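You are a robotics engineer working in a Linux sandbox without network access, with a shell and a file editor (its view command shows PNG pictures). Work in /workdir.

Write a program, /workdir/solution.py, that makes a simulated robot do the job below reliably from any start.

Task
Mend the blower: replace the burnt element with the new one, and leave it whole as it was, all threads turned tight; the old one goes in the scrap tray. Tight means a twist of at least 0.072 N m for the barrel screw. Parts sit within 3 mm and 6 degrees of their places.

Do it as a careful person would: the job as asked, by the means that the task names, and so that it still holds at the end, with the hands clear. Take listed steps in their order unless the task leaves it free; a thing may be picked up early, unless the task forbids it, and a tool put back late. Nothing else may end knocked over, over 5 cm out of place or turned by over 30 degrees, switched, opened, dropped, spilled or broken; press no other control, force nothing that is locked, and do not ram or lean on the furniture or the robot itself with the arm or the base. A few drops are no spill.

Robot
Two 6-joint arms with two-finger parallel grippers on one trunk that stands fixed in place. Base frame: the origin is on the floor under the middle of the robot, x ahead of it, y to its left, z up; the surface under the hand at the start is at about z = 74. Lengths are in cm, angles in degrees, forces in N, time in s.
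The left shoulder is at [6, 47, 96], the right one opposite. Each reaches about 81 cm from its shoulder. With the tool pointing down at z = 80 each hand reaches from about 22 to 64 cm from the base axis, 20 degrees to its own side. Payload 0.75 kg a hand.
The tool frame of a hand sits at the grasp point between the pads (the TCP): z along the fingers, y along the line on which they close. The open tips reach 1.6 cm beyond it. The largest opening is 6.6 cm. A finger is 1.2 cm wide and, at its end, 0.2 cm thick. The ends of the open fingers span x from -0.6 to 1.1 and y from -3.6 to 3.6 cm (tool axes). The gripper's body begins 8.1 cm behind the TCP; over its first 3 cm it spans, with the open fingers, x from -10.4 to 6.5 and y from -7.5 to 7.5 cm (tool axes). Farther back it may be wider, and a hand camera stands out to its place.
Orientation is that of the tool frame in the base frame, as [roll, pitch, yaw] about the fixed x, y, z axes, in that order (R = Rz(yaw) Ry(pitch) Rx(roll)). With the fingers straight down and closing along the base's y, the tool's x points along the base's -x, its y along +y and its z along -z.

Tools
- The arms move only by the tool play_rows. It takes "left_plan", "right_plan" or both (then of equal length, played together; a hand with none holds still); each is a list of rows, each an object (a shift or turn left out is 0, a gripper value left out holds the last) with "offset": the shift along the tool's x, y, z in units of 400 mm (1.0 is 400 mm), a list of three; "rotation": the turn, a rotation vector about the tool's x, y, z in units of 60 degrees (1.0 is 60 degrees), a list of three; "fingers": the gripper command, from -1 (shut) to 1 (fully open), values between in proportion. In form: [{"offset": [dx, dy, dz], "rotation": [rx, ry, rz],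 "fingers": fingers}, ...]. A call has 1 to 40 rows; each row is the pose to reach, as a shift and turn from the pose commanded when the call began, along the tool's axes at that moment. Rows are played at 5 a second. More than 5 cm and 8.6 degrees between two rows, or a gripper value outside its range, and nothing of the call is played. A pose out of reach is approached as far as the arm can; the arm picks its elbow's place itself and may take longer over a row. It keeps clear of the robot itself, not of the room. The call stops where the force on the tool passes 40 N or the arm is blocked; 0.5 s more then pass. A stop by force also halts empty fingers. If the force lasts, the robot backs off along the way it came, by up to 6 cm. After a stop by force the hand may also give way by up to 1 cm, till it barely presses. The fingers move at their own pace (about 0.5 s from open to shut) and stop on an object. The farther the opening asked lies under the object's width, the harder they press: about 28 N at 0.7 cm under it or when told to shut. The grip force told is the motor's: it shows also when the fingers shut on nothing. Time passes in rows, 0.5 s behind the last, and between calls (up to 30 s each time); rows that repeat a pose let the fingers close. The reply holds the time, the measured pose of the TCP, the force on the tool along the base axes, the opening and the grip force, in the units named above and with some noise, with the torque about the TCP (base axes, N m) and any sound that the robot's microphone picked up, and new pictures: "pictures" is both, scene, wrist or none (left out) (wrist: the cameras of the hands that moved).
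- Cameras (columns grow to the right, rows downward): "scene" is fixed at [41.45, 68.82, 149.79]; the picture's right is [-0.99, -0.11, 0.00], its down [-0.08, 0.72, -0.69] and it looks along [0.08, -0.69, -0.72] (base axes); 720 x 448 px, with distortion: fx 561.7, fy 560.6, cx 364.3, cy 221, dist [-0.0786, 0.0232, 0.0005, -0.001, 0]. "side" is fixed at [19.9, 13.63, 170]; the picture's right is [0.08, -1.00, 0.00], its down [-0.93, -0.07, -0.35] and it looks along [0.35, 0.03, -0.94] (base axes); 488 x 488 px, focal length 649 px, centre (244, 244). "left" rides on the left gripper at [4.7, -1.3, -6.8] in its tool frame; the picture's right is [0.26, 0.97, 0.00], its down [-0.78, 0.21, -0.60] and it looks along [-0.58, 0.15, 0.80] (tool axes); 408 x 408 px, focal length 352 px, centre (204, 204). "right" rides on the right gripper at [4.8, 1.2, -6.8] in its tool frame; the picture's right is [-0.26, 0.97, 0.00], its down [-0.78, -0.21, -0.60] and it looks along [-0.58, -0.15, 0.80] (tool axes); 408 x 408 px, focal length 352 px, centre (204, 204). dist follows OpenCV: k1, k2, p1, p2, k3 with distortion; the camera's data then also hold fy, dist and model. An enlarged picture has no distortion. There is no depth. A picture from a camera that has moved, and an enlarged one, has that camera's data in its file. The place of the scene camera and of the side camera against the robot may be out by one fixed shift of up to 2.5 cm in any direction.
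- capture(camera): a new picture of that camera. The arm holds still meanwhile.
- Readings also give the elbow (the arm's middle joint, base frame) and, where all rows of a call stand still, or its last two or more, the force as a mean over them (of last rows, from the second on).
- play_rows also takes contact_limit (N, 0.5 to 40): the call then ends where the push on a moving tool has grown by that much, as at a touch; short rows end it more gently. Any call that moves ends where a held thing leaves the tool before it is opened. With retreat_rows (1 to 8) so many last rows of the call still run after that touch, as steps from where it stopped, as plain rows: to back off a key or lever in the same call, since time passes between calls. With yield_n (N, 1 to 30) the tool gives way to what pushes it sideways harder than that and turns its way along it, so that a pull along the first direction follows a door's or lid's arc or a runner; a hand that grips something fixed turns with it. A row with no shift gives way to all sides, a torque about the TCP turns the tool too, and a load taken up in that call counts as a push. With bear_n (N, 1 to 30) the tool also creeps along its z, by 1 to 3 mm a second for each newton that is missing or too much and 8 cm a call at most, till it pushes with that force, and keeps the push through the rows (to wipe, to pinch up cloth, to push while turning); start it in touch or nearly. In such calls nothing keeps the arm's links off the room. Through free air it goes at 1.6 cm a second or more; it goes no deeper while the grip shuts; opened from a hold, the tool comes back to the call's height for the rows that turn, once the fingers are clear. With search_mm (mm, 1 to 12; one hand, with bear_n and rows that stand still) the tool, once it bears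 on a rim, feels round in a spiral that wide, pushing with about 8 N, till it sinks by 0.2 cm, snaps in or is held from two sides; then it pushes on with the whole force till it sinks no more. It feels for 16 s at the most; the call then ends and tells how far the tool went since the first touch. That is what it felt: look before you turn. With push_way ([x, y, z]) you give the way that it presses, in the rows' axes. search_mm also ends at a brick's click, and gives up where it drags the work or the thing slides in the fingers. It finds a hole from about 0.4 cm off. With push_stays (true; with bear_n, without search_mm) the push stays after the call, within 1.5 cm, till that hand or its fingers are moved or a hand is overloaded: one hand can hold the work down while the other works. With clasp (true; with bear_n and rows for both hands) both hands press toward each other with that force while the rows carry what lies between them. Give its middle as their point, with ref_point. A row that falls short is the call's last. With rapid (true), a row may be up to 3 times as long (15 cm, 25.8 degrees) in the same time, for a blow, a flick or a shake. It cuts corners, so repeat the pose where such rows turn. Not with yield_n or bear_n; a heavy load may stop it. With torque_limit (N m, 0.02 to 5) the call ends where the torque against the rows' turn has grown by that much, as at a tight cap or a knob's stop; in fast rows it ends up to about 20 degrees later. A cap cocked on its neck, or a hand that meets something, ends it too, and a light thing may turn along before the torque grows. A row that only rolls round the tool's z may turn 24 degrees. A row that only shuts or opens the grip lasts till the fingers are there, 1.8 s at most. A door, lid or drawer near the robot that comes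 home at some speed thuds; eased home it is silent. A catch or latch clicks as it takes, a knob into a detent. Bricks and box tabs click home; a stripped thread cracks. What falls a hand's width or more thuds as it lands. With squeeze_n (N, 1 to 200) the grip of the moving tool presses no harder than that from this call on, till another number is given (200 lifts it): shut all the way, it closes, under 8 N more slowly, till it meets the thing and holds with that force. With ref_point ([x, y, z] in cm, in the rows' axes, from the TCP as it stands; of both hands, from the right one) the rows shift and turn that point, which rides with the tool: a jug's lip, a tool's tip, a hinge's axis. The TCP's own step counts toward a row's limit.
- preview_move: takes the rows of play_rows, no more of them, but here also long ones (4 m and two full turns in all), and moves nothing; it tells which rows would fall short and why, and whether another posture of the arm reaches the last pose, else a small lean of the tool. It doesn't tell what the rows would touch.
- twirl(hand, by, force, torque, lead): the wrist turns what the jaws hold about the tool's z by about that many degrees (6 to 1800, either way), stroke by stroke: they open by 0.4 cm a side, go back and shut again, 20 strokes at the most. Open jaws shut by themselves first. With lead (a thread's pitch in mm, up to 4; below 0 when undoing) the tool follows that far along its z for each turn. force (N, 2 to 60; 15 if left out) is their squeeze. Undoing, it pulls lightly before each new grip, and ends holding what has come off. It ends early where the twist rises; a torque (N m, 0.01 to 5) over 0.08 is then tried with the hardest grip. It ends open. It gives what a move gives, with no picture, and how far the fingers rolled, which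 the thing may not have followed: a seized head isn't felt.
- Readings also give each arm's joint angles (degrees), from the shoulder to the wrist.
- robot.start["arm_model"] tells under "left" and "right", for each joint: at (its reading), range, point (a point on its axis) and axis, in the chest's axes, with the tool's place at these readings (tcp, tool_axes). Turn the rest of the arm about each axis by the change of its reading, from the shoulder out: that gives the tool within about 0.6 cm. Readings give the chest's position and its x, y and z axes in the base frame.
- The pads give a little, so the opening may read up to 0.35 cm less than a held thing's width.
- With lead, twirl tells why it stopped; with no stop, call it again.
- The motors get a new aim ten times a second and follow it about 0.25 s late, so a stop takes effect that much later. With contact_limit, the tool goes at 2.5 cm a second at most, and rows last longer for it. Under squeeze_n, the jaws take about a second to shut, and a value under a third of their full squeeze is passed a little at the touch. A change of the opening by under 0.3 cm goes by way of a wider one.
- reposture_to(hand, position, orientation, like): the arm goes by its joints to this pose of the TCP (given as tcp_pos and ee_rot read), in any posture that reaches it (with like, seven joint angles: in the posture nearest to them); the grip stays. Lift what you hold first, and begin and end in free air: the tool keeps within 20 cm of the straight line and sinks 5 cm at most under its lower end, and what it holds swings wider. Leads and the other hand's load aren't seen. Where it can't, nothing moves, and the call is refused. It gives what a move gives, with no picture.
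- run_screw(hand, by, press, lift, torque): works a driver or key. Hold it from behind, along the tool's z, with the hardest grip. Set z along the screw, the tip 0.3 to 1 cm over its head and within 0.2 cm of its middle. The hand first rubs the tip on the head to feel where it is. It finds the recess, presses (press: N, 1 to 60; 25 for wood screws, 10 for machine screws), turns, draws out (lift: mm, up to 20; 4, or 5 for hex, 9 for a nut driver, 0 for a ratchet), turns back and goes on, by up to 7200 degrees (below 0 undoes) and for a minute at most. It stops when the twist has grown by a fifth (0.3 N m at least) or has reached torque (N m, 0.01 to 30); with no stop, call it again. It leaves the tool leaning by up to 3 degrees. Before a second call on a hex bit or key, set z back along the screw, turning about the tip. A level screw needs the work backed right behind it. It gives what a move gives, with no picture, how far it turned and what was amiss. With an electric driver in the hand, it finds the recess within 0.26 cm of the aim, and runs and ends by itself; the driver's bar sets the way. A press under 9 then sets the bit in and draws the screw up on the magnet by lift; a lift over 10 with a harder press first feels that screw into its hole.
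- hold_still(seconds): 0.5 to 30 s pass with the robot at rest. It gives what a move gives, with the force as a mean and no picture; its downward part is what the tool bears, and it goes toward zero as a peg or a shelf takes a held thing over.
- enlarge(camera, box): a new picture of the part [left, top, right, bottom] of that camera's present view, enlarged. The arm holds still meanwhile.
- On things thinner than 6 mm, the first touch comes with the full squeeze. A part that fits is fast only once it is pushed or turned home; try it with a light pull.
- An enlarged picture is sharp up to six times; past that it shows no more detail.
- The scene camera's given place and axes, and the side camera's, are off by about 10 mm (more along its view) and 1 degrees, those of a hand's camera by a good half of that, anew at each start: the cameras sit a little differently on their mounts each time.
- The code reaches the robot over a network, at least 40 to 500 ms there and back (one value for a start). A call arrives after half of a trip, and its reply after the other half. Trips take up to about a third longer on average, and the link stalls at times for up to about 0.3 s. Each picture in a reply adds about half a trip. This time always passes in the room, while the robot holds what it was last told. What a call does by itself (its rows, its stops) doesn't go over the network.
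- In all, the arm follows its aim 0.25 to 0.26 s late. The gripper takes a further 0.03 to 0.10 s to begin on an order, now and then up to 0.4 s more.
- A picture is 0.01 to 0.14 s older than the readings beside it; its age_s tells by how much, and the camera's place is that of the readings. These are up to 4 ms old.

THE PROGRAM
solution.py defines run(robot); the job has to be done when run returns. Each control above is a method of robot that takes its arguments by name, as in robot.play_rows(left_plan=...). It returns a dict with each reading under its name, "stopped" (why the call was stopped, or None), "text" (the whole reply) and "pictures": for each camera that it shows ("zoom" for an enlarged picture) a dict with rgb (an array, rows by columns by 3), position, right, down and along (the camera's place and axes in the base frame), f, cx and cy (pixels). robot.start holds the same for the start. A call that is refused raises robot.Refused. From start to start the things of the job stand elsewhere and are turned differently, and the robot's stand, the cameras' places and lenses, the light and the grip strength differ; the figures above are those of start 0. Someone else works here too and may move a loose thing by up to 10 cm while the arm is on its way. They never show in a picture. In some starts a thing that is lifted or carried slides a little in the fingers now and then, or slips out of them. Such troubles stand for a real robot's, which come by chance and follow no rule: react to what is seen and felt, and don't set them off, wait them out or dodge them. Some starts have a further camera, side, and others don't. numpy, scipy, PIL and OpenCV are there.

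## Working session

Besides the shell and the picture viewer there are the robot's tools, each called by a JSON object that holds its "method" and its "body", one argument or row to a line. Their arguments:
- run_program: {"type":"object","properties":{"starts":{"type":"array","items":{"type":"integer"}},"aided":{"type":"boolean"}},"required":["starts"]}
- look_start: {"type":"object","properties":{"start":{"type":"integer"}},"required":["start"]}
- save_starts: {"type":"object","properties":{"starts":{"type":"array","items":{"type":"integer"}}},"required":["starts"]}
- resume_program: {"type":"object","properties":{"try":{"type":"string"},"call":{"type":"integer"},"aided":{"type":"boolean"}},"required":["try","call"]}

Start 0 reads:
time: 0.0
left_tcp_pos: [40.09, 31.25, 108.89]
left_ee_rot: [179.6, -0.7, 180.0]
left_wrist_force: [-0.9, -0.2, -0.9]
left_moment: [-0.02, -0.08, -0.02]
left_finger_gap: 6.6
left_grasp_force: 0.0
left_joint angles: [24.8, 4.0, 0.0, 79.6, 0.0, 97.3, 24.7]
left_elbow: [13.31, 43.6, 125.5]
right_tcp_pos: [28.56, -4.0, 106.31]
right_ee_rot: [-179.1, -0.5, -179.8]
right_wrist_force: [0.9, 0.9, 1.3]
right_moment: [0.01, 0.01, 0.03]
right_finger_gap: 6.6
right_grasp_force: 0.0
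right_joint angles: [62.3, 28.9, 0.0, 47.9, 0.0, 104.3, 62.0]
right_elbow: [15.18, -29.6, 119.4]
chest position: [-0.01, 0.02, 96.0]
chest axes: [[1.0, 0.0, 0.0], [0.0, 1.0, 0.0], [0.0, 0.0, 1.0]]
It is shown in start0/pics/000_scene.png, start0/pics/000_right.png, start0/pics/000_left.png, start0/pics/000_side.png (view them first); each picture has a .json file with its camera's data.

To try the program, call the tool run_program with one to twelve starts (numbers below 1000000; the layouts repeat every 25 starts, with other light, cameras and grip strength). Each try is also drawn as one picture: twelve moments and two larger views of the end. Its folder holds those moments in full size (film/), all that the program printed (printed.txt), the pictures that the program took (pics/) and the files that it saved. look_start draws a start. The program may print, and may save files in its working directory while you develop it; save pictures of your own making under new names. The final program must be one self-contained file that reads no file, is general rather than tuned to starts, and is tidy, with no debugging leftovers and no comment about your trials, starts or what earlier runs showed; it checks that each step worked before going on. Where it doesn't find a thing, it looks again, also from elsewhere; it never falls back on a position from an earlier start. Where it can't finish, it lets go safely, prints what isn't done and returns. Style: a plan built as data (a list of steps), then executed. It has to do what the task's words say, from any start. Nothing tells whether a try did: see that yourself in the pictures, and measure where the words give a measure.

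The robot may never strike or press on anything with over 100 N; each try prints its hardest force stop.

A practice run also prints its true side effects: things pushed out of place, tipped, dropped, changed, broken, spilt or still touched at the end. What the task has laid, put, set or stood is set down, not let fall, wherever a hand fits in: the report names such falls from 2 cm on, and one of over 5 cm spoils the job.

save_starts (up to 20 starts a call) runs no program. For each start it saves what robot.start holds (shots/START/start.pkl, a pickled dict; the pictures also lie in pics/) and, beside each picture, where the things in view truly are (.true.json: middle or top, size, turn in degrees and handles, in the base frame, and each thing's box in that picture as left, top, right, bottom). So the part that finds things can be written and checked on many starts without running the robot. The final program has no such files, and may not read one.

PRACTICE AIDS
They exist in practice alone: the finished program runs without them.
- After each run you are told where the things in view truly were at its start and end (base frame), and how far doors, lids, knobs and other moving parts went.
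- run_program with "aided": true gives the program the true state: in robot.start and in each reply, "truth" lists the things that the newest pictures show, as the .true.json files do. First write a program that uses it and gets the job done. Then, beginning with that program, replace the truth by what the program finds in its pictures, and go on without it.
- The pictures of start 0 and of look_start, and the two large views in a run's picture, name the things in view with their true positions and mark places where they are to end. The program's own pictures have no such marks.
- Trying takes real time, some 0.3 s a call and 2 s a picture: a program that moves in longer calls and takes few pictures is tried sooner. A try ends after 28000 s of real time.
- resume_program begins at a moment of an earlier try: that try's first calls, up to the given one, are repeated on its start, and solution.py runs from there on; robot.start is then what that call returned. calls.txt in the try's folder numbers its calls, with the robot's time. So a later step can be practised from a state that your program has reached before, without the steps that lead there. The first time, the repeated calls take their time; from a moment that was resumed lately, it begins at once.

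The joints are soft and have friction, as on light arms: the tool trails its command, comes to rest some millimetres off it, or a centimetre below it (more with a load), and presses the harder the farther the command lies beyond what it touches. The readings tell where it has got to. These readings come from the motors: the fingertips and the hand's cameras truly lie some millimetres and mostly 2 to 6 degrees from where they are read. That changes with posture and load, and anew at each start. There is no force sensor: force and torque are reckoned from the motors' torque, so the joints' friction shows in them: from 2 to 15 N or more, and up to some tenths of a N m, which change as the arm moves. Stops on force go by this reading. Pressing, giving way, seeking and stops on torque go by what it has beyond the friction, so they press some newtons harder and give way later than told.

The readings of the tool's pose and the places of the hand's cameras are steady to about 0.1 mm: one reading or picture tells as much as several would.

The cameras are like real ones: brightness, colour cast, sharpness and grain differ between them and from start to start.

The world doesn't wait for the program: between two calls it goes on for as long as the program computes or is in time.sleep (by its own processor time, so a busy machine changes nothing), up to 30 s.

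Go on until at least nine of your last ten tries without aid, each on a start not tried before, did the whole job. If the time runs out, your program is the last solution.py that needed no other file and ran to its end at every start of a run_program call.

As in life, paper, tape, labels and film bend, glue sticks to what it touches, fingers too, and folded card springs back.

```bash
cd /workdir; ls -laR . | head -60; nproc; python3 -c "import sys,numpy,scipy,cv2;print(sys.version,numpy.__version__,scipy.__version__,cv2.__version__)"; for f in start0/pics/*.json; do echo $f; cat $f; echo; done
```

```text
.:
total 16
drwxr-xr-x  4 agent agent 4096 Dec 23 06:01 .
drwxr-xr-x 22 root  root  4096 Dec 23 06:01 ..
drwxr-xr-x  2 agent agent 4096 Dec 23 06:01 pics
drwxr-xr-x  3 agent agent 4096 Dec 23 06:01 start0

./pics:
total 8
drwxr-xr-x 2 agent agent 4096 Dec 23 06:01 .
drwxr-xr-x 4 agent agent 4096 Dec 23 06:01 ..

./start0:
total 12
drwxr-xr-x 3 agent agent 4096 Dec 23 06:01 .
drwxr-xr-x 4 agent agent 4096 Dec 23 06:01 ..
drwxr-xr-x 2 agent agent 4096 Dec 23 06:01 pics

./start0/pics:
total 1268
drwxr-xr-x 2 agent agent   4096 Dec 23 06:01 .
drwxr-xr-x 3 agent agent   4096 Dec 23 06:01 ..
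-rw-r--r-- 1 agent agent    196 Jan  1  1970 000_left.json
-rw-r--r-- 1 agent agent 241265 Jan  1  1970 000_left.png
-rw-r--r-- 1 agent agent    197 Jan  1  1970 000_right.json
-rw-r--r-- 1 agent agent 242679 Jan  1  1970 000_right.png
-rw-r--r-- 1 agent agent    274 Jan  1  1970 000_scene.json
-rw-r--r-- 1 agent agent 444708 Jan  1  1970 000_scene.png
-rw-r--r-- 1 agent agent    192 Jan  1  1970 000_side.json
-rw-r--r-- 1 agent agent 335925 Jan  1  1970 000_side.png
2
3.13.15 (main, Aug  5 2026, 12:25:43) [GCC 15.3.0] 2.3.5 1.16.1 4.12.0
start0/pics/000_left.json
{"position": [35.42, 29.97, 115.61], "right": [-0.2531, 0.9674, 0.0094], "down": [0.7834, 0.1993, 0.5886], "along": [0.5676, 0.1565, -0.8083], "f": 352.2, "cx": 204.0, "cy": 204.0, "age_s": 0.026}
start0/pics/000_right.json
{"position": [23.8, -2.76, 113.11], "right": [0.2537, 0.9671, -0.0164], "down": [0.7805, -0.1947, 0.5941], "along": [0.5714, -0.1636, -0.8043], "f": 352.2, "cx": 204.0, "cy": 204.0, "age_s": 0.022}
start0/pics/000_scene.json
{"position": [41.45, 68.82, 149.79], "right": [-0.9934, -0.1146, 0.0], "down": [-0.0826, 0.7163, -0.6929], "along": [0.0794, -0.6883, -0.7211], "f": 561.7, "cx": 364.3, "cy": 221.0, "fy": 560.6, "dist": [-0.0786, 0.0232, 0.0005, -0.001, 0], "model": "radial", "age_s": 0.05}
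start0/pics/000_side.json
{"position": [19.9, 13.63, 170.0], "right": [0.0792, -0.9969, 0.0], "down": [-0.9349, -0.0743, -0.347], "along": [0.3459, 0.0275, -0.9379], "f": 649.0, "cx": 244.0, "cy": 244.0, "age_s": 0.05}
```

View /workdir/start0/pics/000_scene.png

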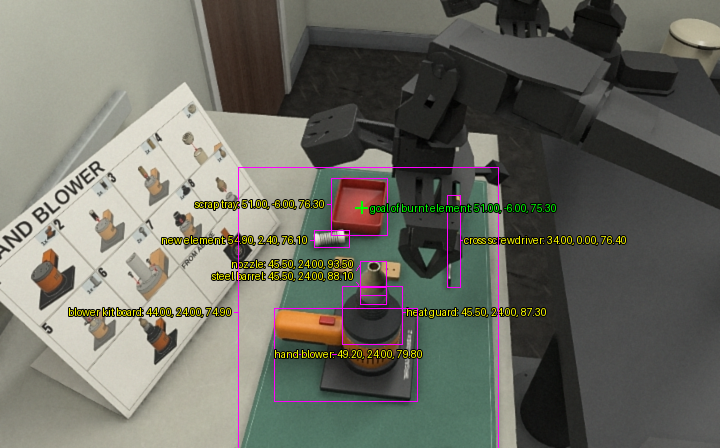

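View /workdir/start0/pics/000_right.png

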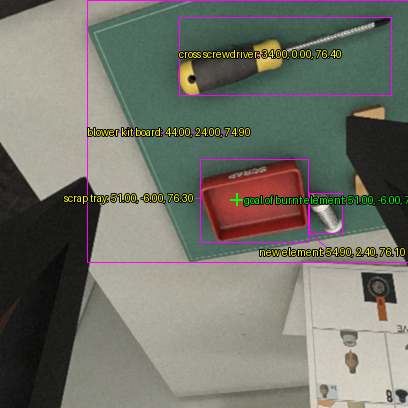

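View /workdir/start0/pics/000_left.png

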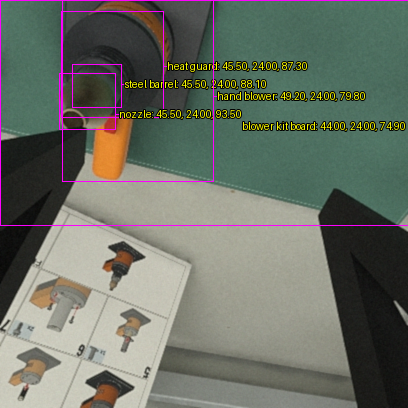

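View /workdir/start0/pics/000_side.png

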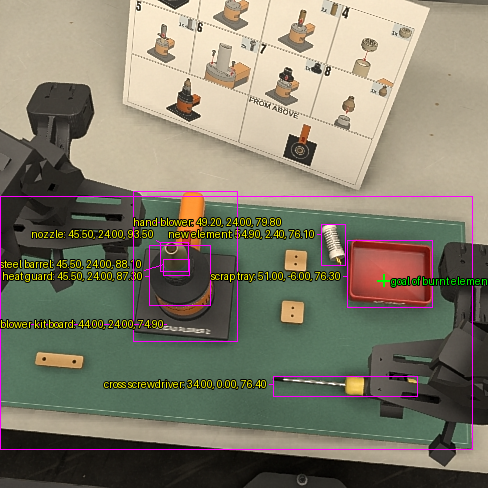

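{"method": "save_starts", "body": {
  "starts": [0,1,2,3,4,5,6,7,8,9,10,11,12,13,14,15,16,17,18,19]
}}

```text
shots/0: start.pkl, pics/000_scene.true.json, pics/000_right.true.json, pics/000_left.true.json, pics/000_side.true.json
shots/1: start.pkl, pics/000_scene.true.json, pics/000_right.true.json, pics/000_left.true.json, pics/000_side.true.json
shots/2: start.pkl, pics/000_scene.true.json, pics/000_right.true.json, pics/000_left.true.json, pics/000_side.true.json
shots/3: start.pkl, pics/000_scene.true.json, pics/000_right.true.json, pics/000_left.true.json, pics/000_side.true.json
shots/4: start.pkl, pics/000_scene.true.json, pics/000_right.true.json, pics/000_left.true.json, pics/000_side.true.json
shots/5: start.pkl, pics/000_scene.true.json, pics/000_right.true.json, pics/000_left.true.json, pics/000_side.true.json
shots/6: start.pkl, pics/000_scene.true.json, pics/000_right.true.json, pics/000_left.true.json, pics/000_side.true.json
shots/7: start.pkl, pics/000_scene.true.json, pics/000_right.true.json, pics/000_left.true.json, pics/000_side.true.json
shots/8: start.pkl, pics/000_scene.true.json, pics/000_right.true.json, pics/000_left.true.json, pics/000_side.true.json
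shots/9: start.pkl, pics/000_scene.true.json, pics/000_right.true.json, pics/000_left.true.json, pics/000_side.true.json
shots/10: start.pkl, pics/000_scene.true.json, pics/000_right.true.json, pics/000_left.true.json, pics/000_side.true.json
shots/11: start.pkl, pics/000_scene.true.json, pics/000_right.true.json, pics/000_left.true.json, pics/000_side.true.json
shots/12: start.pkl, pics/000_scene.true.json, pics/000_right.true.json, pics/000_left.true.json, pics/000_side.true.json
shots/13: start.pkl, pics/000_scene.true.json, pics/000_right.true.json, pics/000_left.true.json, pics/000_side.true.json
shots/14: start.pkl, pics/000_scene.true.json, pics/000_right.true.json, pics/000_left.true.json, pics/000_side.true.json
shots/15: start.pkl, pics/000_scene.true.json, pics/000_right.true.json, pics/000_left.true.json, pics/000_side.true.json
shots/16: start.pkl, pics/000_scene.true.json, pics/000_right.true.json, pics/000_left.true.json, pics/000_side.true.json
shots/17: start.pkl, pics/000_scene.true.json, pics/000_right.true.json, pics/000_left.true.json, pics/000_side.true.json
shots/18: start.pkl, pics/000_scene.true.json, pics/000_right.true.json, pics/000_left.true.json, pics/000_side.true.json
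shots/19: start.pkl, pics/000_scene.true.json, pics/000_right.true.json, pics/000_left.true.json, pics/000_side.true.json
```

{"method": "save_starts", "body": {
  "starts": [20,21,22,23,24,25,26,27,28,29]
}}

```text
shots/20: start.pkl, pics/000_scene.true.json, pics/000_right.true.json, pics/000_left.true.json, pics/000_side.true.json
shots/21: start.pkl, pics/000_scene.true.json, pics/000_right.true.json, pics/000_left.true.json, pics/000_side.true.json
shots/22: start.pkl, pics/000_scene.true.json, pics/000_right.true.json, pics/000_left.true.json, pics/000_side.true.json
shots/23: start.pkl, pics/000_scene.true.json, pics/000_right.true.json, pics/000_left.true.json, pics/000_side.true.json
shots/24: start.pkl, pics/000_scene.true.json, pics/000_right.true.json, pics/000_left.true.json, pics/000_side.true.json
shots/25: start.pkl, pics/000_scene.true.json, pics/000_right.true.json, pics/000_left.true.json, pics/000_side.true.json
shots/26: start.pkl, pics/000_scene.true.json, pics/000_right.true.json, pics/000_left.true.json, pics/000_side.true.json
shots/27: start.pkl, pics/000_scene.true.json, pics/000_right.true.json, pics/000_left.true.json, pics/000_side.true.json
shots/28: start.pkl, pics/000_scene.true.json, pics/000_right.true.json, pics/000_left.true.json, pics/000_side.true.json
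shots/29: start.pkl, pics/000_scene.true.json, pics/000_right.true.json, pics/000_left.true.json, pics/000_side.true.json
```

```bash
cd /workdir; ls -R shots/0; for f in shots/0/pics/*.true.json; do echo $f; cat $f; echo; done; python3 -c "
import pickle
s=pickle.load(open('shots/0/start.pkl','rb'))
for k,v in s.items():
    if k=='pictures':
        for c,p in v.items(): print(c,{a:(b if a!='rgb' else b.shape) for a,b in p.items()})
    else: print(k,repr(v))
"
```

```text
shots/0:
pics
start.pkl

shots/0/pics:
000_left.json
000_left.png
000_left.true.json
000_right.json
000_right.png
000_right.true.json
000_scene.json
000_scene.png
000_scene.true.json
000_side.json
000_side.png
000_side.true.json
shots/0/pics/000_left.true.json
{"time_s": 0.0, "things": [{"name": "steel barrel", "centre": [45.5, 24.0, 88.1], "size": [7.3, 3.3, 7.5], "yaw": -90.0, "tilt": 0, "foot_top_z": [84.4, 91.9], "box": [72, 64, 121, 107]}, {"name": "heat guard", "centre": [45.5, 24.0, 87.3], "size": [8.2, 8.2, 5.8], "yaw": -90.0, "tilt": 0, "foot_top_z": [84.4, 90.2], "box": [61, 11, 163, 117]}, {"name": "new element", "centre": [54.9, 2.4, 76.1], "size": [2.3, 2.3, 6.1], "yaw": -71.0, "tilt": 90, "foot_top_z": [74.5, 77.6]}, {"name": "nozzle", "centre": [45.5, 24.0, 93.5], "size": [3.3, 3.3, 4.4], "yaw": -90.0, "tilt": 0, "foot_top_z": [91.3, 95.7], "box": [59, 73, 115, 129]}, {"name": "scrap tray", "top": [51.0, -6.0, 75.3], "size": [11.0, 8.0], "yaw": -90.0}, {"name": "cross screwdriver", "centre": [34.0, 0.0, 76.4], "size": [20.4, 3.4, 3.1], "yaw": 90.0, "tilt": 0, "foot_top_z": [74.9, 78.0], "handles": [[34.0, -5.6, 76.4]]}, {"name": "hand blower", "centre": [49.2, 24.0, 79.8], "size": [14.0, 20.5, 9.9], "yaw": -90.0, "tilt": 0, "foot_top_z": [74.9, 84.8], "box": [62, 0, 213, 181]}, {"name":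 "blower kit board", "centre": [44.0, 24.0, 74.9], "size": [84.0, 34.0, 1.9], "yaw": -90.0, "tilt": 0, "foot_top_z": [74.0, 75.9], "box": [0, 0, 408, 225]}, {"name": "scrap tray", "centre": [51.0, -6.0, 76.3], "size": [12.0, 9.0, 2.8], "yaw": -90.0, "tilt": 0, "foot_top_z": [74.9, 77.7]}]}
shots/0/pics/000_right.true.json
{"time_s": 0.0, "things": [{"name": "steel barrel", "centre": [45.5, 24.0, 88.1], "size": [7.3, 3.3, 7.5], "yaw": -90.0, "tilt": 0, "foot_top_z": [84.4, 91.9]}, {"name": "heat guard", "centre": [45.5, 24.0, 87.3], "size": [8.2, 8.2, 5.8], "yaw": -90.0, "tilt": 0, "foot_top_z": [84.4, 90.2]}, {"name": "new element", "centre": [54.9, 2.4, 76.1], "size": [2.3, 2.3, 6.1], "yaw": -71.0, "tilt": 90, "foot_top_z": [74.5, 77.6], "box": [309, 193, 342, 233]}, {"name": "nozzle", "centre": [45.5, 24.0, 93.5], "size": [3.3, 3.3, 4.4], "yaw": -90.0, "tilt": 0, "foot_top_z": [91.3, 95.7]}, {"name": "scrap tray", "top": [51.0, -6.0, 75.3], "size": [11.0, 8.0], "yaw": -90.0}, {"name": "cross screwdriver", "centre": [34.0, 0.0, 76.4], "size": [20.4, 3.4, 3.1], "yaw": 90.0, "tilt": 0, "foot_top_z": [74.9, 78.0], "handles": [[34.0, -5.6, 76.4]], "box": [179, 17, 391, 95]}, {"name": "hand blower", "centre": [49.2, 24.0, 79.8], "size": [14.0, 20.5, 9.9], "yaw": -90.0, "tilt": 0, "foot_top_z": [74.9, 84.8]}, {"name": "blower kit board", "centre": [44.0, 24.0, 74.9], "size": [84.0, 34.0, 1.9], "yaw": -90.0, "tilt": 0, "foot_top_z": [74.0, 75.9], "box": [87, 0, 408, 262]}, {"name": "scrap tray", "centre": [51.0, -6.0, 76.3], "size": [12.0, 9.0, 2.8], "yaw": -90.0, "tilt": 0, "foot_top_z": [74.9, 77.7], "box": [200, 159, 308, 242]}]}
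shots/0/pics/000_scene.true.json
{"time_s": 0.0, "things": [{"name": "steel barrel", "centre": [45.5, 24.0, 88.1], "size": [7.3, 3.3, 7.5], "yaw": -90.0, "tilt": 0, "foot_top_z": [84.4, 91.9], "box": [360, 287, 386, 304]}, {"name": "heat guard", "centre": [45.5, 24.0, 87.3], "size": [8.2, 8.2, 5.8], "yaw": -90.0, "tilt": 0, "foot_top_z": [84.4, 90.2], "box": [342, 286, 402, 344]}, {"name": "new element", "centre": [54.9, 2.4, 76.1], "size": [2.3, 2.3, 6.1], "yaw": -71.0, "tilt": 90, "foot_top_z": [74.5, 77.6], "box": [314, 230, 349, 247]}, {"name": "nozzle", "centre": [45.5, 24.0, 93.5], "size": [3.3, 3.3, 4.4], "yaw": -90.0, "tilt": 0, "foot_top_z": [91.3, 95.7], "box": [360, 261, 386, 295]}, {"name": "scrap tray", "top": [51.0, -6.0, 75.3], "size": [11.0, 8.0], "yaw": -90.0}, {"name": "cross screwdriver", "centre": [34.0, 0.0, 76.4], "size": [20.4, 3.4, 3.1], "yaw": 90.0, "tilt": 0, "foot_top_z": [74.9, 78.0], "handles": [[34.0, -5.6, 76.4]], "box": [447, 195, 460, 287]}, {"name": "hand blower", "centre": [49.2, 24.0, 79.8], "size": [14.0, 20.5, 9.9], "yaw": -90.0, "tilt": 0, "foot_top_z": [74.9, 84.8], "box": [274, 308, 417, 401]}, {"name": "blower kit board", "centre": [44.0, 24.0, 74.9], "size": [84.0, 34.0, 1.9], "yaw": -90.0, "tilt": 0, "foot_top_z": [74.0, 75.9], "box": [238, 167, 498, 456]}, {"name": "scrap tray", "centre": [51.0, -6.0, 76.3], "size": [12.0, 9.0, 2.8], "yaw": -90.0, "tilt": 0, "foot_top_z": [74.9, 77.7], "box": [331, 178, 387, 235]}]}
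shots/0/pics/000_side.true.json
{"time_s": 0.0, "things": [{"name": "steel barrel", "centre": [45.5, 24.0, 88.1], "size": [7.3, 3.3, 7.5], "yaw": -90.0, "tilt": 0, "foot_top_z": [84.4, 91.9], "box": [163, 259, 189, 275]}, {"name": "heat guard", "centre": [45.5, 24.0, 87.3], "size": [8.2, 8.2, 5.8], "yaw": -90.0, "tilt": 0, "foot_top_z": [84.4, 90.2], "box": [149, 245, 210, 305]}, {"name": "new element", "centre": [54.9, 2.4, 76.1], "size": [2.3, 2.3, 6.1], "yaw": -71.0, "tilt": 90, "foot_top_z": [74.5, 77.6], "box": [321, 224, 345, 265]}, {"name": "nozzle", "centre": [45.5, 24.0, 93.5], "size": [3.3, 3.3, 4.4], "yaw": -90.0, "tilt": 0, "foot_top_z": [91.3, 95.7], "box": [160, 242, 188, 271]}, {"name": "scrap tray", "top": [51.0, -6.0, 75.3], "size": [11.0, 8.0], "yaw": -90.0}, {"name": "cross screwdriver", "centre": [34.0, 0.0, 76.4], "size": [20.4, 3.4, 3.1], "yaw": 90.0, "tilt": 0, "foot_top_z": [74.9, 78.0], "handles": [[34.0, -5.6, 76.4]], "box": [273, 376, 417, 396]}, {"name": "hand blower", "centre": [49.2, 24.0, 79.8], "size": [14.0, 20.5, 9.9], "yaw": -90.0, "tilt": 0, "foot_top_z": [74.9, 84.8], "box": [133, 191, 237, 341]}, {"name": "blower kit board", "centre": [44.0, 24.0, 74.9], "size": [84.0, 34.0, 1.9], "yaw": -90.0, "tilt": 0, "foot_top_z": [74.0, 75.9], "box": [0, 196, 472, 449]}, {"name": "scrap tray", "centre": [51.0, -6.0, 76.3], "size": [12.0, 9.0, 2.8], "yaw": -90.0, "tilt": 0, "foot_top_z": [74.9, 77.7], "box": [347, 240, 432, 307]}]}
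stopped None
text 'time: 0.0\nleft_tcp_pos: [40.09, 31.25, 108.89]\nleft_ee_rot: [179.6, -0.7, 180.0]\nleft_wrist_force: [-0.9, -0.2, -0.9]\nleft_moment: [-0.02, -0.08, -0.02]\nleft_finger_gap: 6.6\nleft_grasp_force: 0.0\nleft_joint angles: [24.8, 4.0, 0.0, 79.6, 0.0, 97.3, 24.7]\nleft_elbow: [13.31, 43.6, 125.5]\nright_tcp_pos: [28.56, -4.0, 106.31]\nright_ee_rot: [-179.1, -0.5, -179.8]\nright_wrist_force: [0.9, 0.9, 1.3]\nright_moment: [0.01, 0.01, 0.03]\nright_finger_gap: 6.6\nright_grasp_force: 0.0\nright_joint angles: [62.3, 28.9, 0.0, 47.9, 0.0, 104.3, 62.0]\nright_elbow: [15.18, -29.6, 119.4]\nchest position: [-0.01, 0.02, 96.0]\nchest axes: [[1.0, 0.0, 0.0], [0.0, 1.0, 0.0], [0.0, 0.0, 1.0]]'
time 0.0
left_tcp_pos [40.09, 31.25, 108.89]
left_ee_rot [179.6, -0.7, 180.0]
left_wrist_force [-0.9, -0.2, -0.9]
left_moment [-0.02, -0.08, -0.02]
left_finger_gap 6.6
left_grasp_force 0.0
left_joint angles [24.8, 4.0, 0.0, 79.6, 0.0, 97.3, 24.7]
left_elbow [13.31, 43.6, 125.5]
right_tcp_pos [28.56, -4.0, 106.31]
right_ee_rot [-179.1, -0.5, -179.8]
right_wrist_force [0.9, 0.9, 1.3]
right_moment [0.01, 0.01, 0.03]
right_finger_gap 6.6
right_grasp_force 0.0
right_joint angles [62.3, 28.9, 0.0, 47.9, 0.0, 104.3, 62.0]
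right_elbow [15.18, -29.6, 119.4]
chest position [-0.01, 0.02, 96.0]
chest axes [[1.0, 0.0, 0.0], [0.0, 1.0, 0.0], [0.0, 0.0, 1.0]]
scene {'position': array([ 41.45,  68.82, 149.79]), 'right': array([-0.9934, -0.1146,  0.    ]), 'down': array([-0.0826,  0.7163, -0.6929]), 'along': array([ 0.0794, -0.6883, -0.7211]), 'f': 561.7, 'cx': 364.3, 'cy': 221.0, 'fy': 560.6, 'dist': array([-0.0786,  0.0232,  0.0005, -0.001 ,  0.    ]), 'model': 'radial', 'age_s': 0.05, 'rgb': (448, 720, 3)}
right {'position': array([ 23.8 ,  -2.76, 113.11]), 'right': array([ 0.2537,  0.9671, -0.0164]), 'down': array([ 0.7805, -0.1947,  0.5941]), 'along': array([ 0.5714, -0.1636, -0.8043]), 'f': 352.2, 'cx': 204.0, 'cy': 204.0, 'age_s': 0.022, 'rgb': (408, 408, 3)}
left {'position': array([ 35.42,  29.97, 115.61]), 'right': array([-0.2531,  0.9674,  0.0094]), 'down': array([0.7834, 0.1993, 0.5886]), 'along': array([ 0.5676,  0.1565, -0.8083]), 'f': 352.2, 'cx': 204.0, 'cy': 204.0, 'age_s': 0.026, 'rgb': (408, 408, 3)}
side {'position': array([ 19.9 ,  13.63, 170.  ]), 'right': array([ 0.0792, -0.9969,  0.    ]), 'down': array([-0.9349, -0.0743, -0.347 ]), 'along': array([ 0.3459,  0.0275, -0.9379]), 'f': 649.0, 'cx': 244.0, 'cy': 244.0, 'age_s': 0.05, 'rgb': (488, 488, 3)}
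arm_model {'left': {'at': [24.82, 4.01, 0.0, 79.57, -0.01, 97.29, 24.74], 'range': [[-175.0, 175.0], [-104.0, 70.0], [0.0, 0.0], [2.0, 178.0], [-175.0, 175.0], [-105.0, 126.0], [-175.0, 175.0]], 'point': [[6.0, 47.0, -4.8], [6.0, 47.0, 0.0], [6.0, 47.0, 0.0], [13.3, 43.63, 29.51], [31.34, 35.28, 31.74], [40.36, 31.11, 32.86], [40.21, 31.18, 22.39]], 'axis': [[0.0, 0.0, -1.0], [0.4197, 0.9077, 0.0], [0.0, 0.0, 0.0], [0.4197, 0.9077, 0.0], [-0.902, 0.4171, -0.1118], [0.4197, 0.9077, 0.0002], [0.0137, -0.0066, 0.9999]], 'slides': [False, False, False, False, False, False, False], 'tcp': [40.09, 31.24, 12.89], 'tool_axes': [[-0.9999, 0.0006, 0.0129], [0.0006, 1.0, 0.0065], [-0.0129, 0.0066, -0.9999]]}, 'right': {'at': [62.3, 28.86, 0.0, 47.87, 0.04, 104.28, 62.02], 'range': [[-175.0, 175.0], [-104.0, 70.0], [0.0, 0.0], [2.0, 178.0], [-175.0, 175.0], [-105.0, 126.0], [-175.0, 175.0]], 'point': [[6.0, -47.0, -4.81], [6.0, -47.0, 0.0], [6.0, -47.0, 0.0], [15.16, -29.56, 23.4], [24.2, -12.32, 27.99], [28.73, -3.71, 30.28], [28.64, -3.87, 19.81]], 'axis': [[0.0, 0.0, 1.0], [-0.8854, 0.4648, 0.0], [0.0, 0.0, 0.0], [-0.8854, 0.4648, 0.0], [0.4524, 0.8618, 0.2295], [-0.8855, 0.4647, 0.0007], [-0.0088, -0.0153, -0.9998]], 'slides': [False, False, False, False, False, False, False], 'tcp': [28.56, -4.01, 10.31], 'tool_axes': [[-1.0, -0.0043, 0.0081], [-0.0044, 0.9999, -0.0153], [-0.008, -0.0153, -0.9999]]}}
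```

```bash
cd /workdir; python3 -c "
import pickle,json,glob
for i in range(30):
    s=pickle.load(open(f'shots/{i}/start.pkl','rb'))
    t=json.load(open(f'shots/{i}/pics/000_scene.true.json'))['things']
    d={}
    for f in glob.glob(f'shots/{i}/pics/*.true.json'):
      for x in json.load(open(f))['things']:
        if 'centre' in x: d[x['name']]=x
    print(i,list(s['pictures']),s['left_tcp_pos'],s['right_tcp_pos'],s['chest position'],s['pictures']['scene']['position'])
    for n,x in d.items(): print('    ',n,x['centre'],x['size'],x['yaw'],x['tilt'])
" | head -170
cat > solution.py <<'E'
import numpy as np
def run(robot):
    print([a for a in dir(robot) if not a.startswith('__')])
    r=robot.enlarge(camera='side',box=[120,0,430,200])
    r=robot.enlarge(camera='side',box=[120,0,280,130])
    r=robot.enlarge(camera='side',box=[270,0,430,160])
    r=robot.enlarge(camera='scene',box=[0,80,290,420])
    r=robot.enlarge(camera='scene',box=[0,150,150,300])
    r=robot.enlarge(camera='scene',box=[100,80,250,230])
    r=robot.enlarge(camera='scene',box=[100,220,250,370])
    r=robot.enlarge(camera='scene',box=[270,250,430,410])
    r=robot.enlarge(camera='side',box=[110,190,270,350])
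    r=robot.enlarge(camera='side',box=[270,210,390,330])
    r=robot.enlarge(camera='side',box=[20,320,100,400])
    r=robot.enlarge(camera='left',box=[0,0,220,220])
    print(r['text'])
    print({k:v for k,v in r['pictures']['zoom'].items() if k!='rgb'})
E
```

```text
0 ['scene', 'right', 'left', 'side'] [40.09, 31.25, 108.89] [28.56, -4.0, 106.31] [-0.01, 0.02, 96.0] [ 41.45  68.82 149.79]
     steel barrel [45.5, 24.0, 88.1] [7.3, 3.3, 7.5] -90.0 0
     heat guard [45.5, 24.0, 87.3] [8.2, 8.2, 5.8] -90.0 0
     new element [54.9, 2.4, 76.1] [2.3, 2.3, 6.1] -71.0 90
     nozzle [45.5, 24.0, 93.5] [3.3, 3.3, 4.4] -90.0 0
     cross screwdriver [34.0, 0.0, 76.4] [20.4, 3.4, 3.1] 90.0 0
     hand blower [49.2, 24.0, 79.8] [14.0, 20.5, 9.9] -90.0 0
     blower kit board [44.0, 24.0, 74.9] [84.0, 34.0, 1.9] -90.0 0
     scrap tray [51.0, -6.0, 76.3] [12.0, 9.0, 2.8] -90.0 0
1 ['scene', 'right', 'left', 'side'] [40.12, 35.09, 109.39] [27.92, -7.08, 106.41] [-0.0, -0.01, 96.0] [ 37.57 -50.76 139.42]
     ceramic diffuser [50.5, 19.0, 90.4] [2.8, 2.8, 1.5] -90.0 0
     steel barrel [50.5, 19.0, 88.1] [7.3, 3.3, 7.5] -90.0 0
     heat guard [50.5, 19.0, 87.3] [8.2, 8.2, 5.8] -90.0 0
     new element [45.4, 9.4, 76.0] [2.3, 2.3, 6.1] 97.0 90
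     nozzle [50.5, 19.0, 93.5] [3.3, 3.3, 4.4] -90.0 0
     cross screwdriver [39.0, -5.0, 76.4] [20.4, 3.4, 3.1] 90.0 0
     hand blower [54.3, 19.0, 79.8] [14.0, 20.5, 9.9] -90.0 0
     blower kit board [49.0, 19.0, 74.9] [84.0, 34.0, 1.9] -90.0 0
     scrap tray [56.0, -11.0, 76.3] [12.0, 9.0, 2.8] -90.0 0
2 ['scene', 'right', 'left', 'side'] [29.4, 19.72, 112.23] [28.65, -3.84, 107.05] [0.0, -0.01, 96.0] [ 29.61 -51.77 131.29]
     ceramic diffuser [50.5, 19.0, 90.4] [2.8, 2.8, 1.5] -90.0 0
     steel barrel [50.5, 19.0, 88.1] [7.3, 3.3, 7.5] -90.0 0
     heat guard [50.5, 19.0, 87.3] [8.2, 8.2, 5.8] -90.0 0
     new element [58.3, 8.6, 76.0] [2.3, 2.3, 6.1] -179.0 90
     nozzle [50.5, 19.0, 93.5] [3.3, 3.3, 4.4] -90.0 0
     cross screwdriver [39.0, -5.0, 76.4] [20.4, 3.4, 3.1] 90.0 0
     hand blower [54.3, 19.0, 79.8] [14.0, 20.5, 9.9] -90.0 0
     blower kit board [49.0, 19.0, 74.9] [84.0, 34.0, 1.9] -90.0 0
     scrap tray [58.4, -4.3, 76.3] [12.0, 9.0, 2.8] 7.0 0
3 ['scene', 'right', 'left', 'side'] [27.92, 21.84, 113.26] [34.89, -4.78, 100.78] [-0.01, 0.02, 96.0] [  9.39  48.3  145.09]
     steel barrel [45.5, 19.0, 88.1] [7.3, 3.3, 7.5] -90.0 0
     heat guard [45.5, 19.0, 87.3] [8.2, 8.2, 5.8] -90.0 0
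     new element [44.6, 29.0, 76.0] [2.3, 2.3, 6.1] 48.0 90
     nozzle [45.5, 19.0, 93.5] [3.3, 3.3, 4.4] -90.0 0
     cross screwdriver [34.0, -5.0, 76.4] [20.4, 3.4, 3.1] 90.0 0
     scrap tray [51.5, -6.7, 76.3] [12.0, 9.0, 2.8] 111.0 0
     hand blower [49.2, 19.0, 79.8] [14.0, 20.5, 9.9] -90.0 0
     blower kit board [44.0, 19.0, 74.9] [84.0, 34.0, 1.9] -90.0 0
4 ['scene', 'right', 'left', 'side'] [29.1, 20.15, 111.54] [34.43, -7.2, 100.79] [-0.02, -0.0, 95.99] [-18.55 -27.28 132.13]
     steel barrel [40.5, 14.0, 88.1] [7.3, 3.3, 7.5] -90.0 0
     heat guard [40.5, 14.0, 87.3] [8.2, 8.2, 5.8] -90.0 0
     new element [43.0, -1.7, 76.0] [2.3, 2.3, 6.1] 32.0 90
     nozzle [40.5, 14.0, 93.5] [3.3, 3.3, 4.4] -90.0 0
     cross screwdriver [29.0, -10.0, 76.4] [20.4, 3.4, 3.1] 90.0 0
     scrap tray [44.7, -11.0, 76.3] [12.0, 9.0, 2.8] 3.0 0
     hand blower [44.2, 14.0, 79.8] [14.0, 20.5, 9.9] -90.0 0
     blower kit board [39.0, 14.0, 74.9] [84.0, 34.0, 1.9] -90.0 0
5 ['scene', 'right', 'left', 'side'] [29.96, 18.9, 111.92] [26.72, -10.89, 108.51] [0.02, -0.01, 96.01] [ 32.51 -63.9  137.28]
     steel barrel [40.5, 9.0, 88.1] [7.3, 3.3, 7.5] -90.0 0
     heat guard [40.5, 9.0, 87.3] [8.2, 8.2, 5.8] -90.0 0
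     new element [47.8, -3.8, 76.0] [2.3, 2.3, 6.1] 85.0 90
     nozzle [40.5, 9.0, 93.5] [3.3, 3.3, 4.4] -90.0 0
     cross screwdriver [29.0, -15.0, 76.4] [20.4, 3.4, 3.1] 90.0 0
     hand blower [44.3, 9.0, 79.8] [14.0, 20.5, 9.9] -90.0 0
     scrap tray [46.8, -17.0, 76.3] [12.0, 9.0, 2.8] 41.0 0
     blower kit board [39.0, 9.0, 74.9] [84.0, 34.0, 1.9] -90.0 0
6 ['scene', 'right', 'left', 'side'] [42.39, 29.91, 104.39] [34.95, -4.21, 100.78] [-0.01, -0.0, 95.99] [ 73.91  65.96 136.82]
     steel barrel [40.5, 19.0, 88.1] [7.3, 3.3, 7.5] -90.0 0
     heat guard [40.5, 19.0, 87.3] [8.2, 8.2, 5.8] -90.0 0
     new element [39.2, -2.9, 76.0] [2.3, 2.3, 6.1] 19.0 90
     nozzle [40.5, 19.0, 93.5] [3.3, 3.3, 4.4] -90.0 0
     cross screwdriver [29.0, -5.0, 76.4] [20.4, 3.4, 3.1] 90.0 0
     hand blower [44.2, 19.0, 79.8] [14.0, 20.5, 9.9] -90.0 0
     scrap tray [46.0, -11.0, 76.3] [12.0, 9.0, 2.8] -90.0 0
     blower kit board [39.0, 19.0, 74.9] [84.0, 34.0, 1.9] -90.0 0
     blower leaflet [71.0, 16.7, 87.3] [42.0, 19.3, 26.5] -97.0 0
7 ['scene', 'right', 'left', 'side'] [30.89, 17.13, 107.08] [28.49, -4.64, 105.84] [-0.01, 0.01, 96.0] [ 19.    63.37 133.27]
     steel barrel [40.5, 14.0, 88.1] [7.3, 3.3, 7.5] -90.0 0
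     heat guard [40.5, 14.0, 87.3] [8.2, 8.2, 5.8] -90.0 0
     new element [51.5, -2.2, 76.0] [2.3, 2.3, 6.1] -171.0 90
     nozzle [40.5, 14.0, 93.5] [3.3, 3.3, 4.4] -90.0 0
     cross screwdriver [29.0, -10.0, 76.4] [20.4, 3.4, 3.1] 90.0 0
     hand blower [44.2, 14.0, 79.8] [14.0, 20.5, 9.9] -90.0 0
     blower kit board [39.0, 14.0, 74.9] [84.0, 34.0, 1.9] -90.0 0
     scrap tray [46.0, -16.0, 76.3] [12.0, 9.0, 2.8] -90.0 0
8 ['scene', 'right', 'left', 'side'] [36.51, 20.38, 104.76] [31.66, -15.62, 108.44] [0.01, -0.01, 96.01] [ 84.32  35.75 146.65]
     steel barrel [45.5, 9.0, 88.1] [7.3, 3.3, 7.5] -90.0 0
     heat guard [45.5, 9.0, 87.3] [8.2, 8.2, 5.8] -90.0 0
     new element [56.6, -13.9, 76.0] [2.3, 2.3, 6.1] 81.0 90
     nozzle [45.5, 9.0, 93.5] [3.3, 3.3, 4.4] -90.0 0
     hand blower [49.3, 9.0, 79.8] [14.0, 20.5, 9.9] -90.0 0
     cross screwdriver [34.0, -15.0, 76.4] [20.4, 3.4, 3.1] 90.0 0
     blower kit board [44.0, 9.0, 74.9] [84.0, 34.0, 1.9] -90.0 0
     scrap tray [46.7, -15.0, 76.3] [12.0, 9.0, 2.8] 169.0 0
9 ['scene', 'right', 'left', 'side'] [34.38, 23.72, 107.74] [33.26, -11.6, 100.84] [-0.02, 0.01, 95.99] [ 86.86  39.37 146.18]
     steel barrel [45.5, 9.0, 88.1] [7.3, 3.3, 7.5] -90.0 0
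     heat guard [45.5, 9.0, 87.3] [8.2, 8.2, 5.8] -90.0 0
     new element [49.0, 21.1, 76.0] [2.3, 2.3, 6.1] 28.0 90
     nozzle [45.5, 9.0, 93.5] [3.3, 3.3, 4.4] -90.0 0
     cross screwdriver [34.0, -15.0, 76.4] [20.4, 3.4, 3.1] 90.0 0
     scrap tray [51.0, -21.0, 76.3] [12.0, 9.0, 2.8] -90.0 0
     hand blower [49.3, 9.0, 79.8] [14.0, 20.5, 9.9] -90.0 0
     blower kit board [44.0, 9.0, 74.9] [84.0, 34.0, 1.9] -90.0 0
10 ['scene', 'right', 'left', 'side'] [35.38, 22.19, 100.99] [34.67, -6.25, 100.79] [0.0, -0.02, 95.99] [ 85.43  44.27 141.78]
     steel barrel [40.5, 14.0, 88.1] [7.3, 3.3, 7.5] -90.0 0
     heat guard [40.5, 14.0, 87.3] [8.2, 8.2, 5.8] -90.0 0
     new element [52.7, 3.9, 76.0] [2.3, 2.3, 6.1] 155.0 90
     nozzle [40.5, 14.0, 93.5] [3.3, 3.3, 4.4] -90.0 0
     hand blower [44.3, 14.0, 79.8] [14.0, 20.5, 9.9] -90.0 0
     cross screwdriver [29.0, -10.0, 76.4] [20.4, 3.4, 3.1] 90.0 0
     blower kit board [39.0, 14.0, 74.9] [84.0, 34.0, 1.9] -90.0 0
     scrap tray [46.0, -16.0, 76.3] [12.0, 9.0, 2.8] -90.0 0
     blower leaflet [74.0, 5.9, 87.3] [42.0, 19.3, 26.5] -95.0 0
11 ['scene', 'right', 'left', 'side'] [36.12, 20.97, 100.93] [33.47, -10.93, 100.88] [-0.0, -0.01, 96.0] [-31.39 -78.03 206.07]
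     steel barrel [40.5, 14.0, 88.1] [7.3, 3.3, 7.5] -90.0 0
     heat guard [40.5, 14.0, 87.3] [8.2, 8.2, 5.8] -90.0 0
     new element [42.2, -1.2, 76.0] [2.3, 2.3, 6.1] 12.0 90
     nozzle [40.5, 14.0, 93.5] [3.3, 3.3, 4.4] -90.0 0
     hand blower [44.3, 14.0, 79.8] [14.0, 20.5, 9.9] -90.0 0
     cross screwdriver [29.0, -10.0, 76.4] [20.4, 3.4, 3.1] 90.0 0
     blower kit board [39.0, 14.0, 74.9] [84.0, 34.0, 1.9] -90.0 0
     scrap tray [46.0, -16.0, 76.3] [12.0, 9.0, 2.8] -90.0 0
     blower leaflet [72.7, 10.7, 87.3] [42.0, 19.3, 26.5] -100.0 0
12 ['scene', 'right', 'left', 'side'] [32.08, 26.9, 112.41] [28.86, -1.08, 106.02] [0.01, -0.01, 95.99] [  8.19 100.45 155.04]
     ceramic diffuser [40.5, 19.0, 90.4] [2.8, 2.8, 1.5] -90.0 0
     steel barrel [40.5, 19.0, 88.1] [7.3, 3.3, 7.5] -90.0 0
     heat guard [40.5, 19.0, 87.3] [8.2, 8.2, 5.8] -90.0 0
     new element [33.9, 1.4, 76.0] [2.3, 2.3, 6.1] -83.0 90
     nozzle [40.5, 19.0, 93.5] [3.3, 3.3, 4.4] -90.0 0
     cross screwdriver [29.0, -5.0, 76.4] [20.4, 3.4, 3.1] 90.0 0
     hand blower [44.3, 19.0, 79.8] [14.0, 20.5, 9.9] -90.0 0
     scrap tray [46.0, -11.0, 76.3] [12.0, 9.0, 2.8] -90.0 0
     blower kit board [39.0, 19.0, 74.9] [84.0, 34.0, 1.9] -90.0 0
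13 ['scene', 'right', 'left', 'side'] [33.32, 25.19, 103.86] [33.8, -9.95, 103.03] [0.01, -0.01, 96.0] [ 18.82 -50.28 184.09]
     steel barrel [50.5, 14.0, 88.1] [7.3, 3.3, 7.5] -90.0 0
     heat guard [50.5, 14.0, 87.3] [8.2, 8.2, 5.8] -90.0 0
     new element [46.2, 3.0, 76.0] [2.3, 2.3, 6.1] 36.0 90
     nozzle [50.5, 14.0, 93.5] [3.3, 3.3, 4.4] -90.0 0
     cross screwdriver [39.0, -10.0, 76.4] [20.4, 3.4, 3.1] 90.0 0
     hand blower [54.3, 14.0, 79.8] [14.0, 20.5, 9.9] -90.0 0
     scrap tray [54.6, -10.4, 76.3] [12.0, 9.0, 2.8] -95.0 0
     blower kit board [49.0, 14.0, 74.9] [84.0, 34.0, 1.9] -90.0 0
14 ['scene', 'right', 'left', 'side'] [30.77, 17.42, 112.23] [34.46, -7.33, 100.81] [0.01, 0.0, 96.01] [ 80.94  52.19 137.68]
     steel barrel [40.5, 14.0, 88.1] [7.3, 3.3, 7.5] -90.0 0
     heat guard [40.5, 14.0, 87.3] [8.2, 8.2, 5.8] -90.0 0
     new element [50.7, -0.6, 76.0] [2.3, 2.3, 6.1] 13.0 90
     nozzle [40.5, 14.0, 93.5] [3.3, 3.3, 4.4] -90.0 0
     cross screwdriver [29.0, -10.0, 76.4] [20.4, 3.4, 3.1] 90.0 0
     scrap tray [45.0, -11.6, 76.3] [12.0, 9.0, 2.8] -84.0 0
     hand blower [44.3, 14.0, 79.8] [14.0, 20.5, 9.9] -90.0 0
     blower kit board [39.0, 14.0, 74.9] [84.0, 34.0, 1.9] -90.0 0
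15 ['scene', 'right', 'left', 'side'] [30.28, 74.0, 108.0] [27.74, -7.89, 107.23] [-0.0, -0.0, 96.01] [-55.18 -30.69 155.49]
     steel barrel [40.5, 9.0, 88.1] [7.3, 3.3, 7.5] -90.0 0
     heat guard [40.5, 9.0, 87.3] [8.2, 8.2, 5.8] -90.0 0
     new element [54.5, -0.8, 76.0] [2.3, 2.3, 6.1] 158.0 90
     nozzle [40.5, 9.0, 93.5] [3.3, 3.3, 4.4] -90.0 0
     cross screwdriver [29.0, -15.0, 76.4] [20.4, 3.4, 3.1] 90.0 0
     hand blower [44.3, 9.0, 79.8] [14.0, 20.5, 9.9] -90.0 0
     scrap tray [45.8, -14.5, 76.3] [12.0, 9.0, 2.8] 180.0 0
     blower kit board [39.0, 9.0, 74.9] [84.0, 34.0, 1.9] -90.0 0Traceback (most recent call last):
  File "<string>", line 11, in <module>
    for n,x in d.items(): print('    ',n,x['centre'],x['size'],x['yaw'],x['tilt'])
                                                     ~^^^^^^^^
KeyError: 'size'
```

{"method": "run_program", "body": {
  "starts": [0]
}}

```text
start 0: the program ran to its end; ended at 1 s after 12 calls; force stops 0; side effects: none; picture: runs/003_start0/film.png
truly, at the start (base frame, cm): steel barrel middle [45.5, 24.0, 88.1], turned -90.0 degrees; heat guard middle [45.5, 24.0, 87.3], turned -90.0 degrees; new element middle [54.9, 2.4, 76.1], turned -71.0 degrees; nozzle middle [45.5, 24.0, 93.5], turned -90.0 degrees; scrap tray top [51.0, -6.0, 75.3], turned -90.0 degrees; cross screwdriver middle [34.0, 0.0, 76.4], turned 90.0 degrees; hand blower middle [49.2, 24.0, 79.8], turned -90.0 degrees; blower kit board middle [44.0, 24.0, 74.9], turned -90.0 degrees; scrap tray middle [51.0, -6.0, 76.3], turned -90.0 degrees
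truly, at the end (base frame, cm): steel barrel middle [45.5, 24.0, 88.1], turned -90.0 degrees; heat guard middle [45.5, 24.0, 87.3], turned -90.0 degrees; new element middle [54.9, 2.4, 76.1], turned -71.0 degrees; nozzle middle [45.5, 24.0, 93.5], turned -90.0 degrees; scrap tray top [51.0, -6.0, 75.3], turned -90.0 degrees; cross screwdriver middle [34.0, 0.0, 76.4], turned 90.0 degrees; hand blower middle [49.2, 24.0, 79.8], turned -90.0 degrees; blower kit board middle [44.0, 24.0, 74.9], turned -90.0 degrees; scrap tray middle [51.0, -6.0, 76.3], turned -90.0 degrees
['Refused', '_answer', '_n', 'start']
1.85 times; it has an f, cx and cy of its own
{'position': array([ 35.41,  29.98, 115.6 ]), 'right': array([-0.2531,  0.9674,  0.0096]), 'down': array([0.7834, 0.1991, 0.5888]), 'along': array([ 0.5677,  0.1566, -0.8083]), 'f': 653.1, 'cx': 378.3, 'cy': 378.3, 'age_s': 0.018}
```

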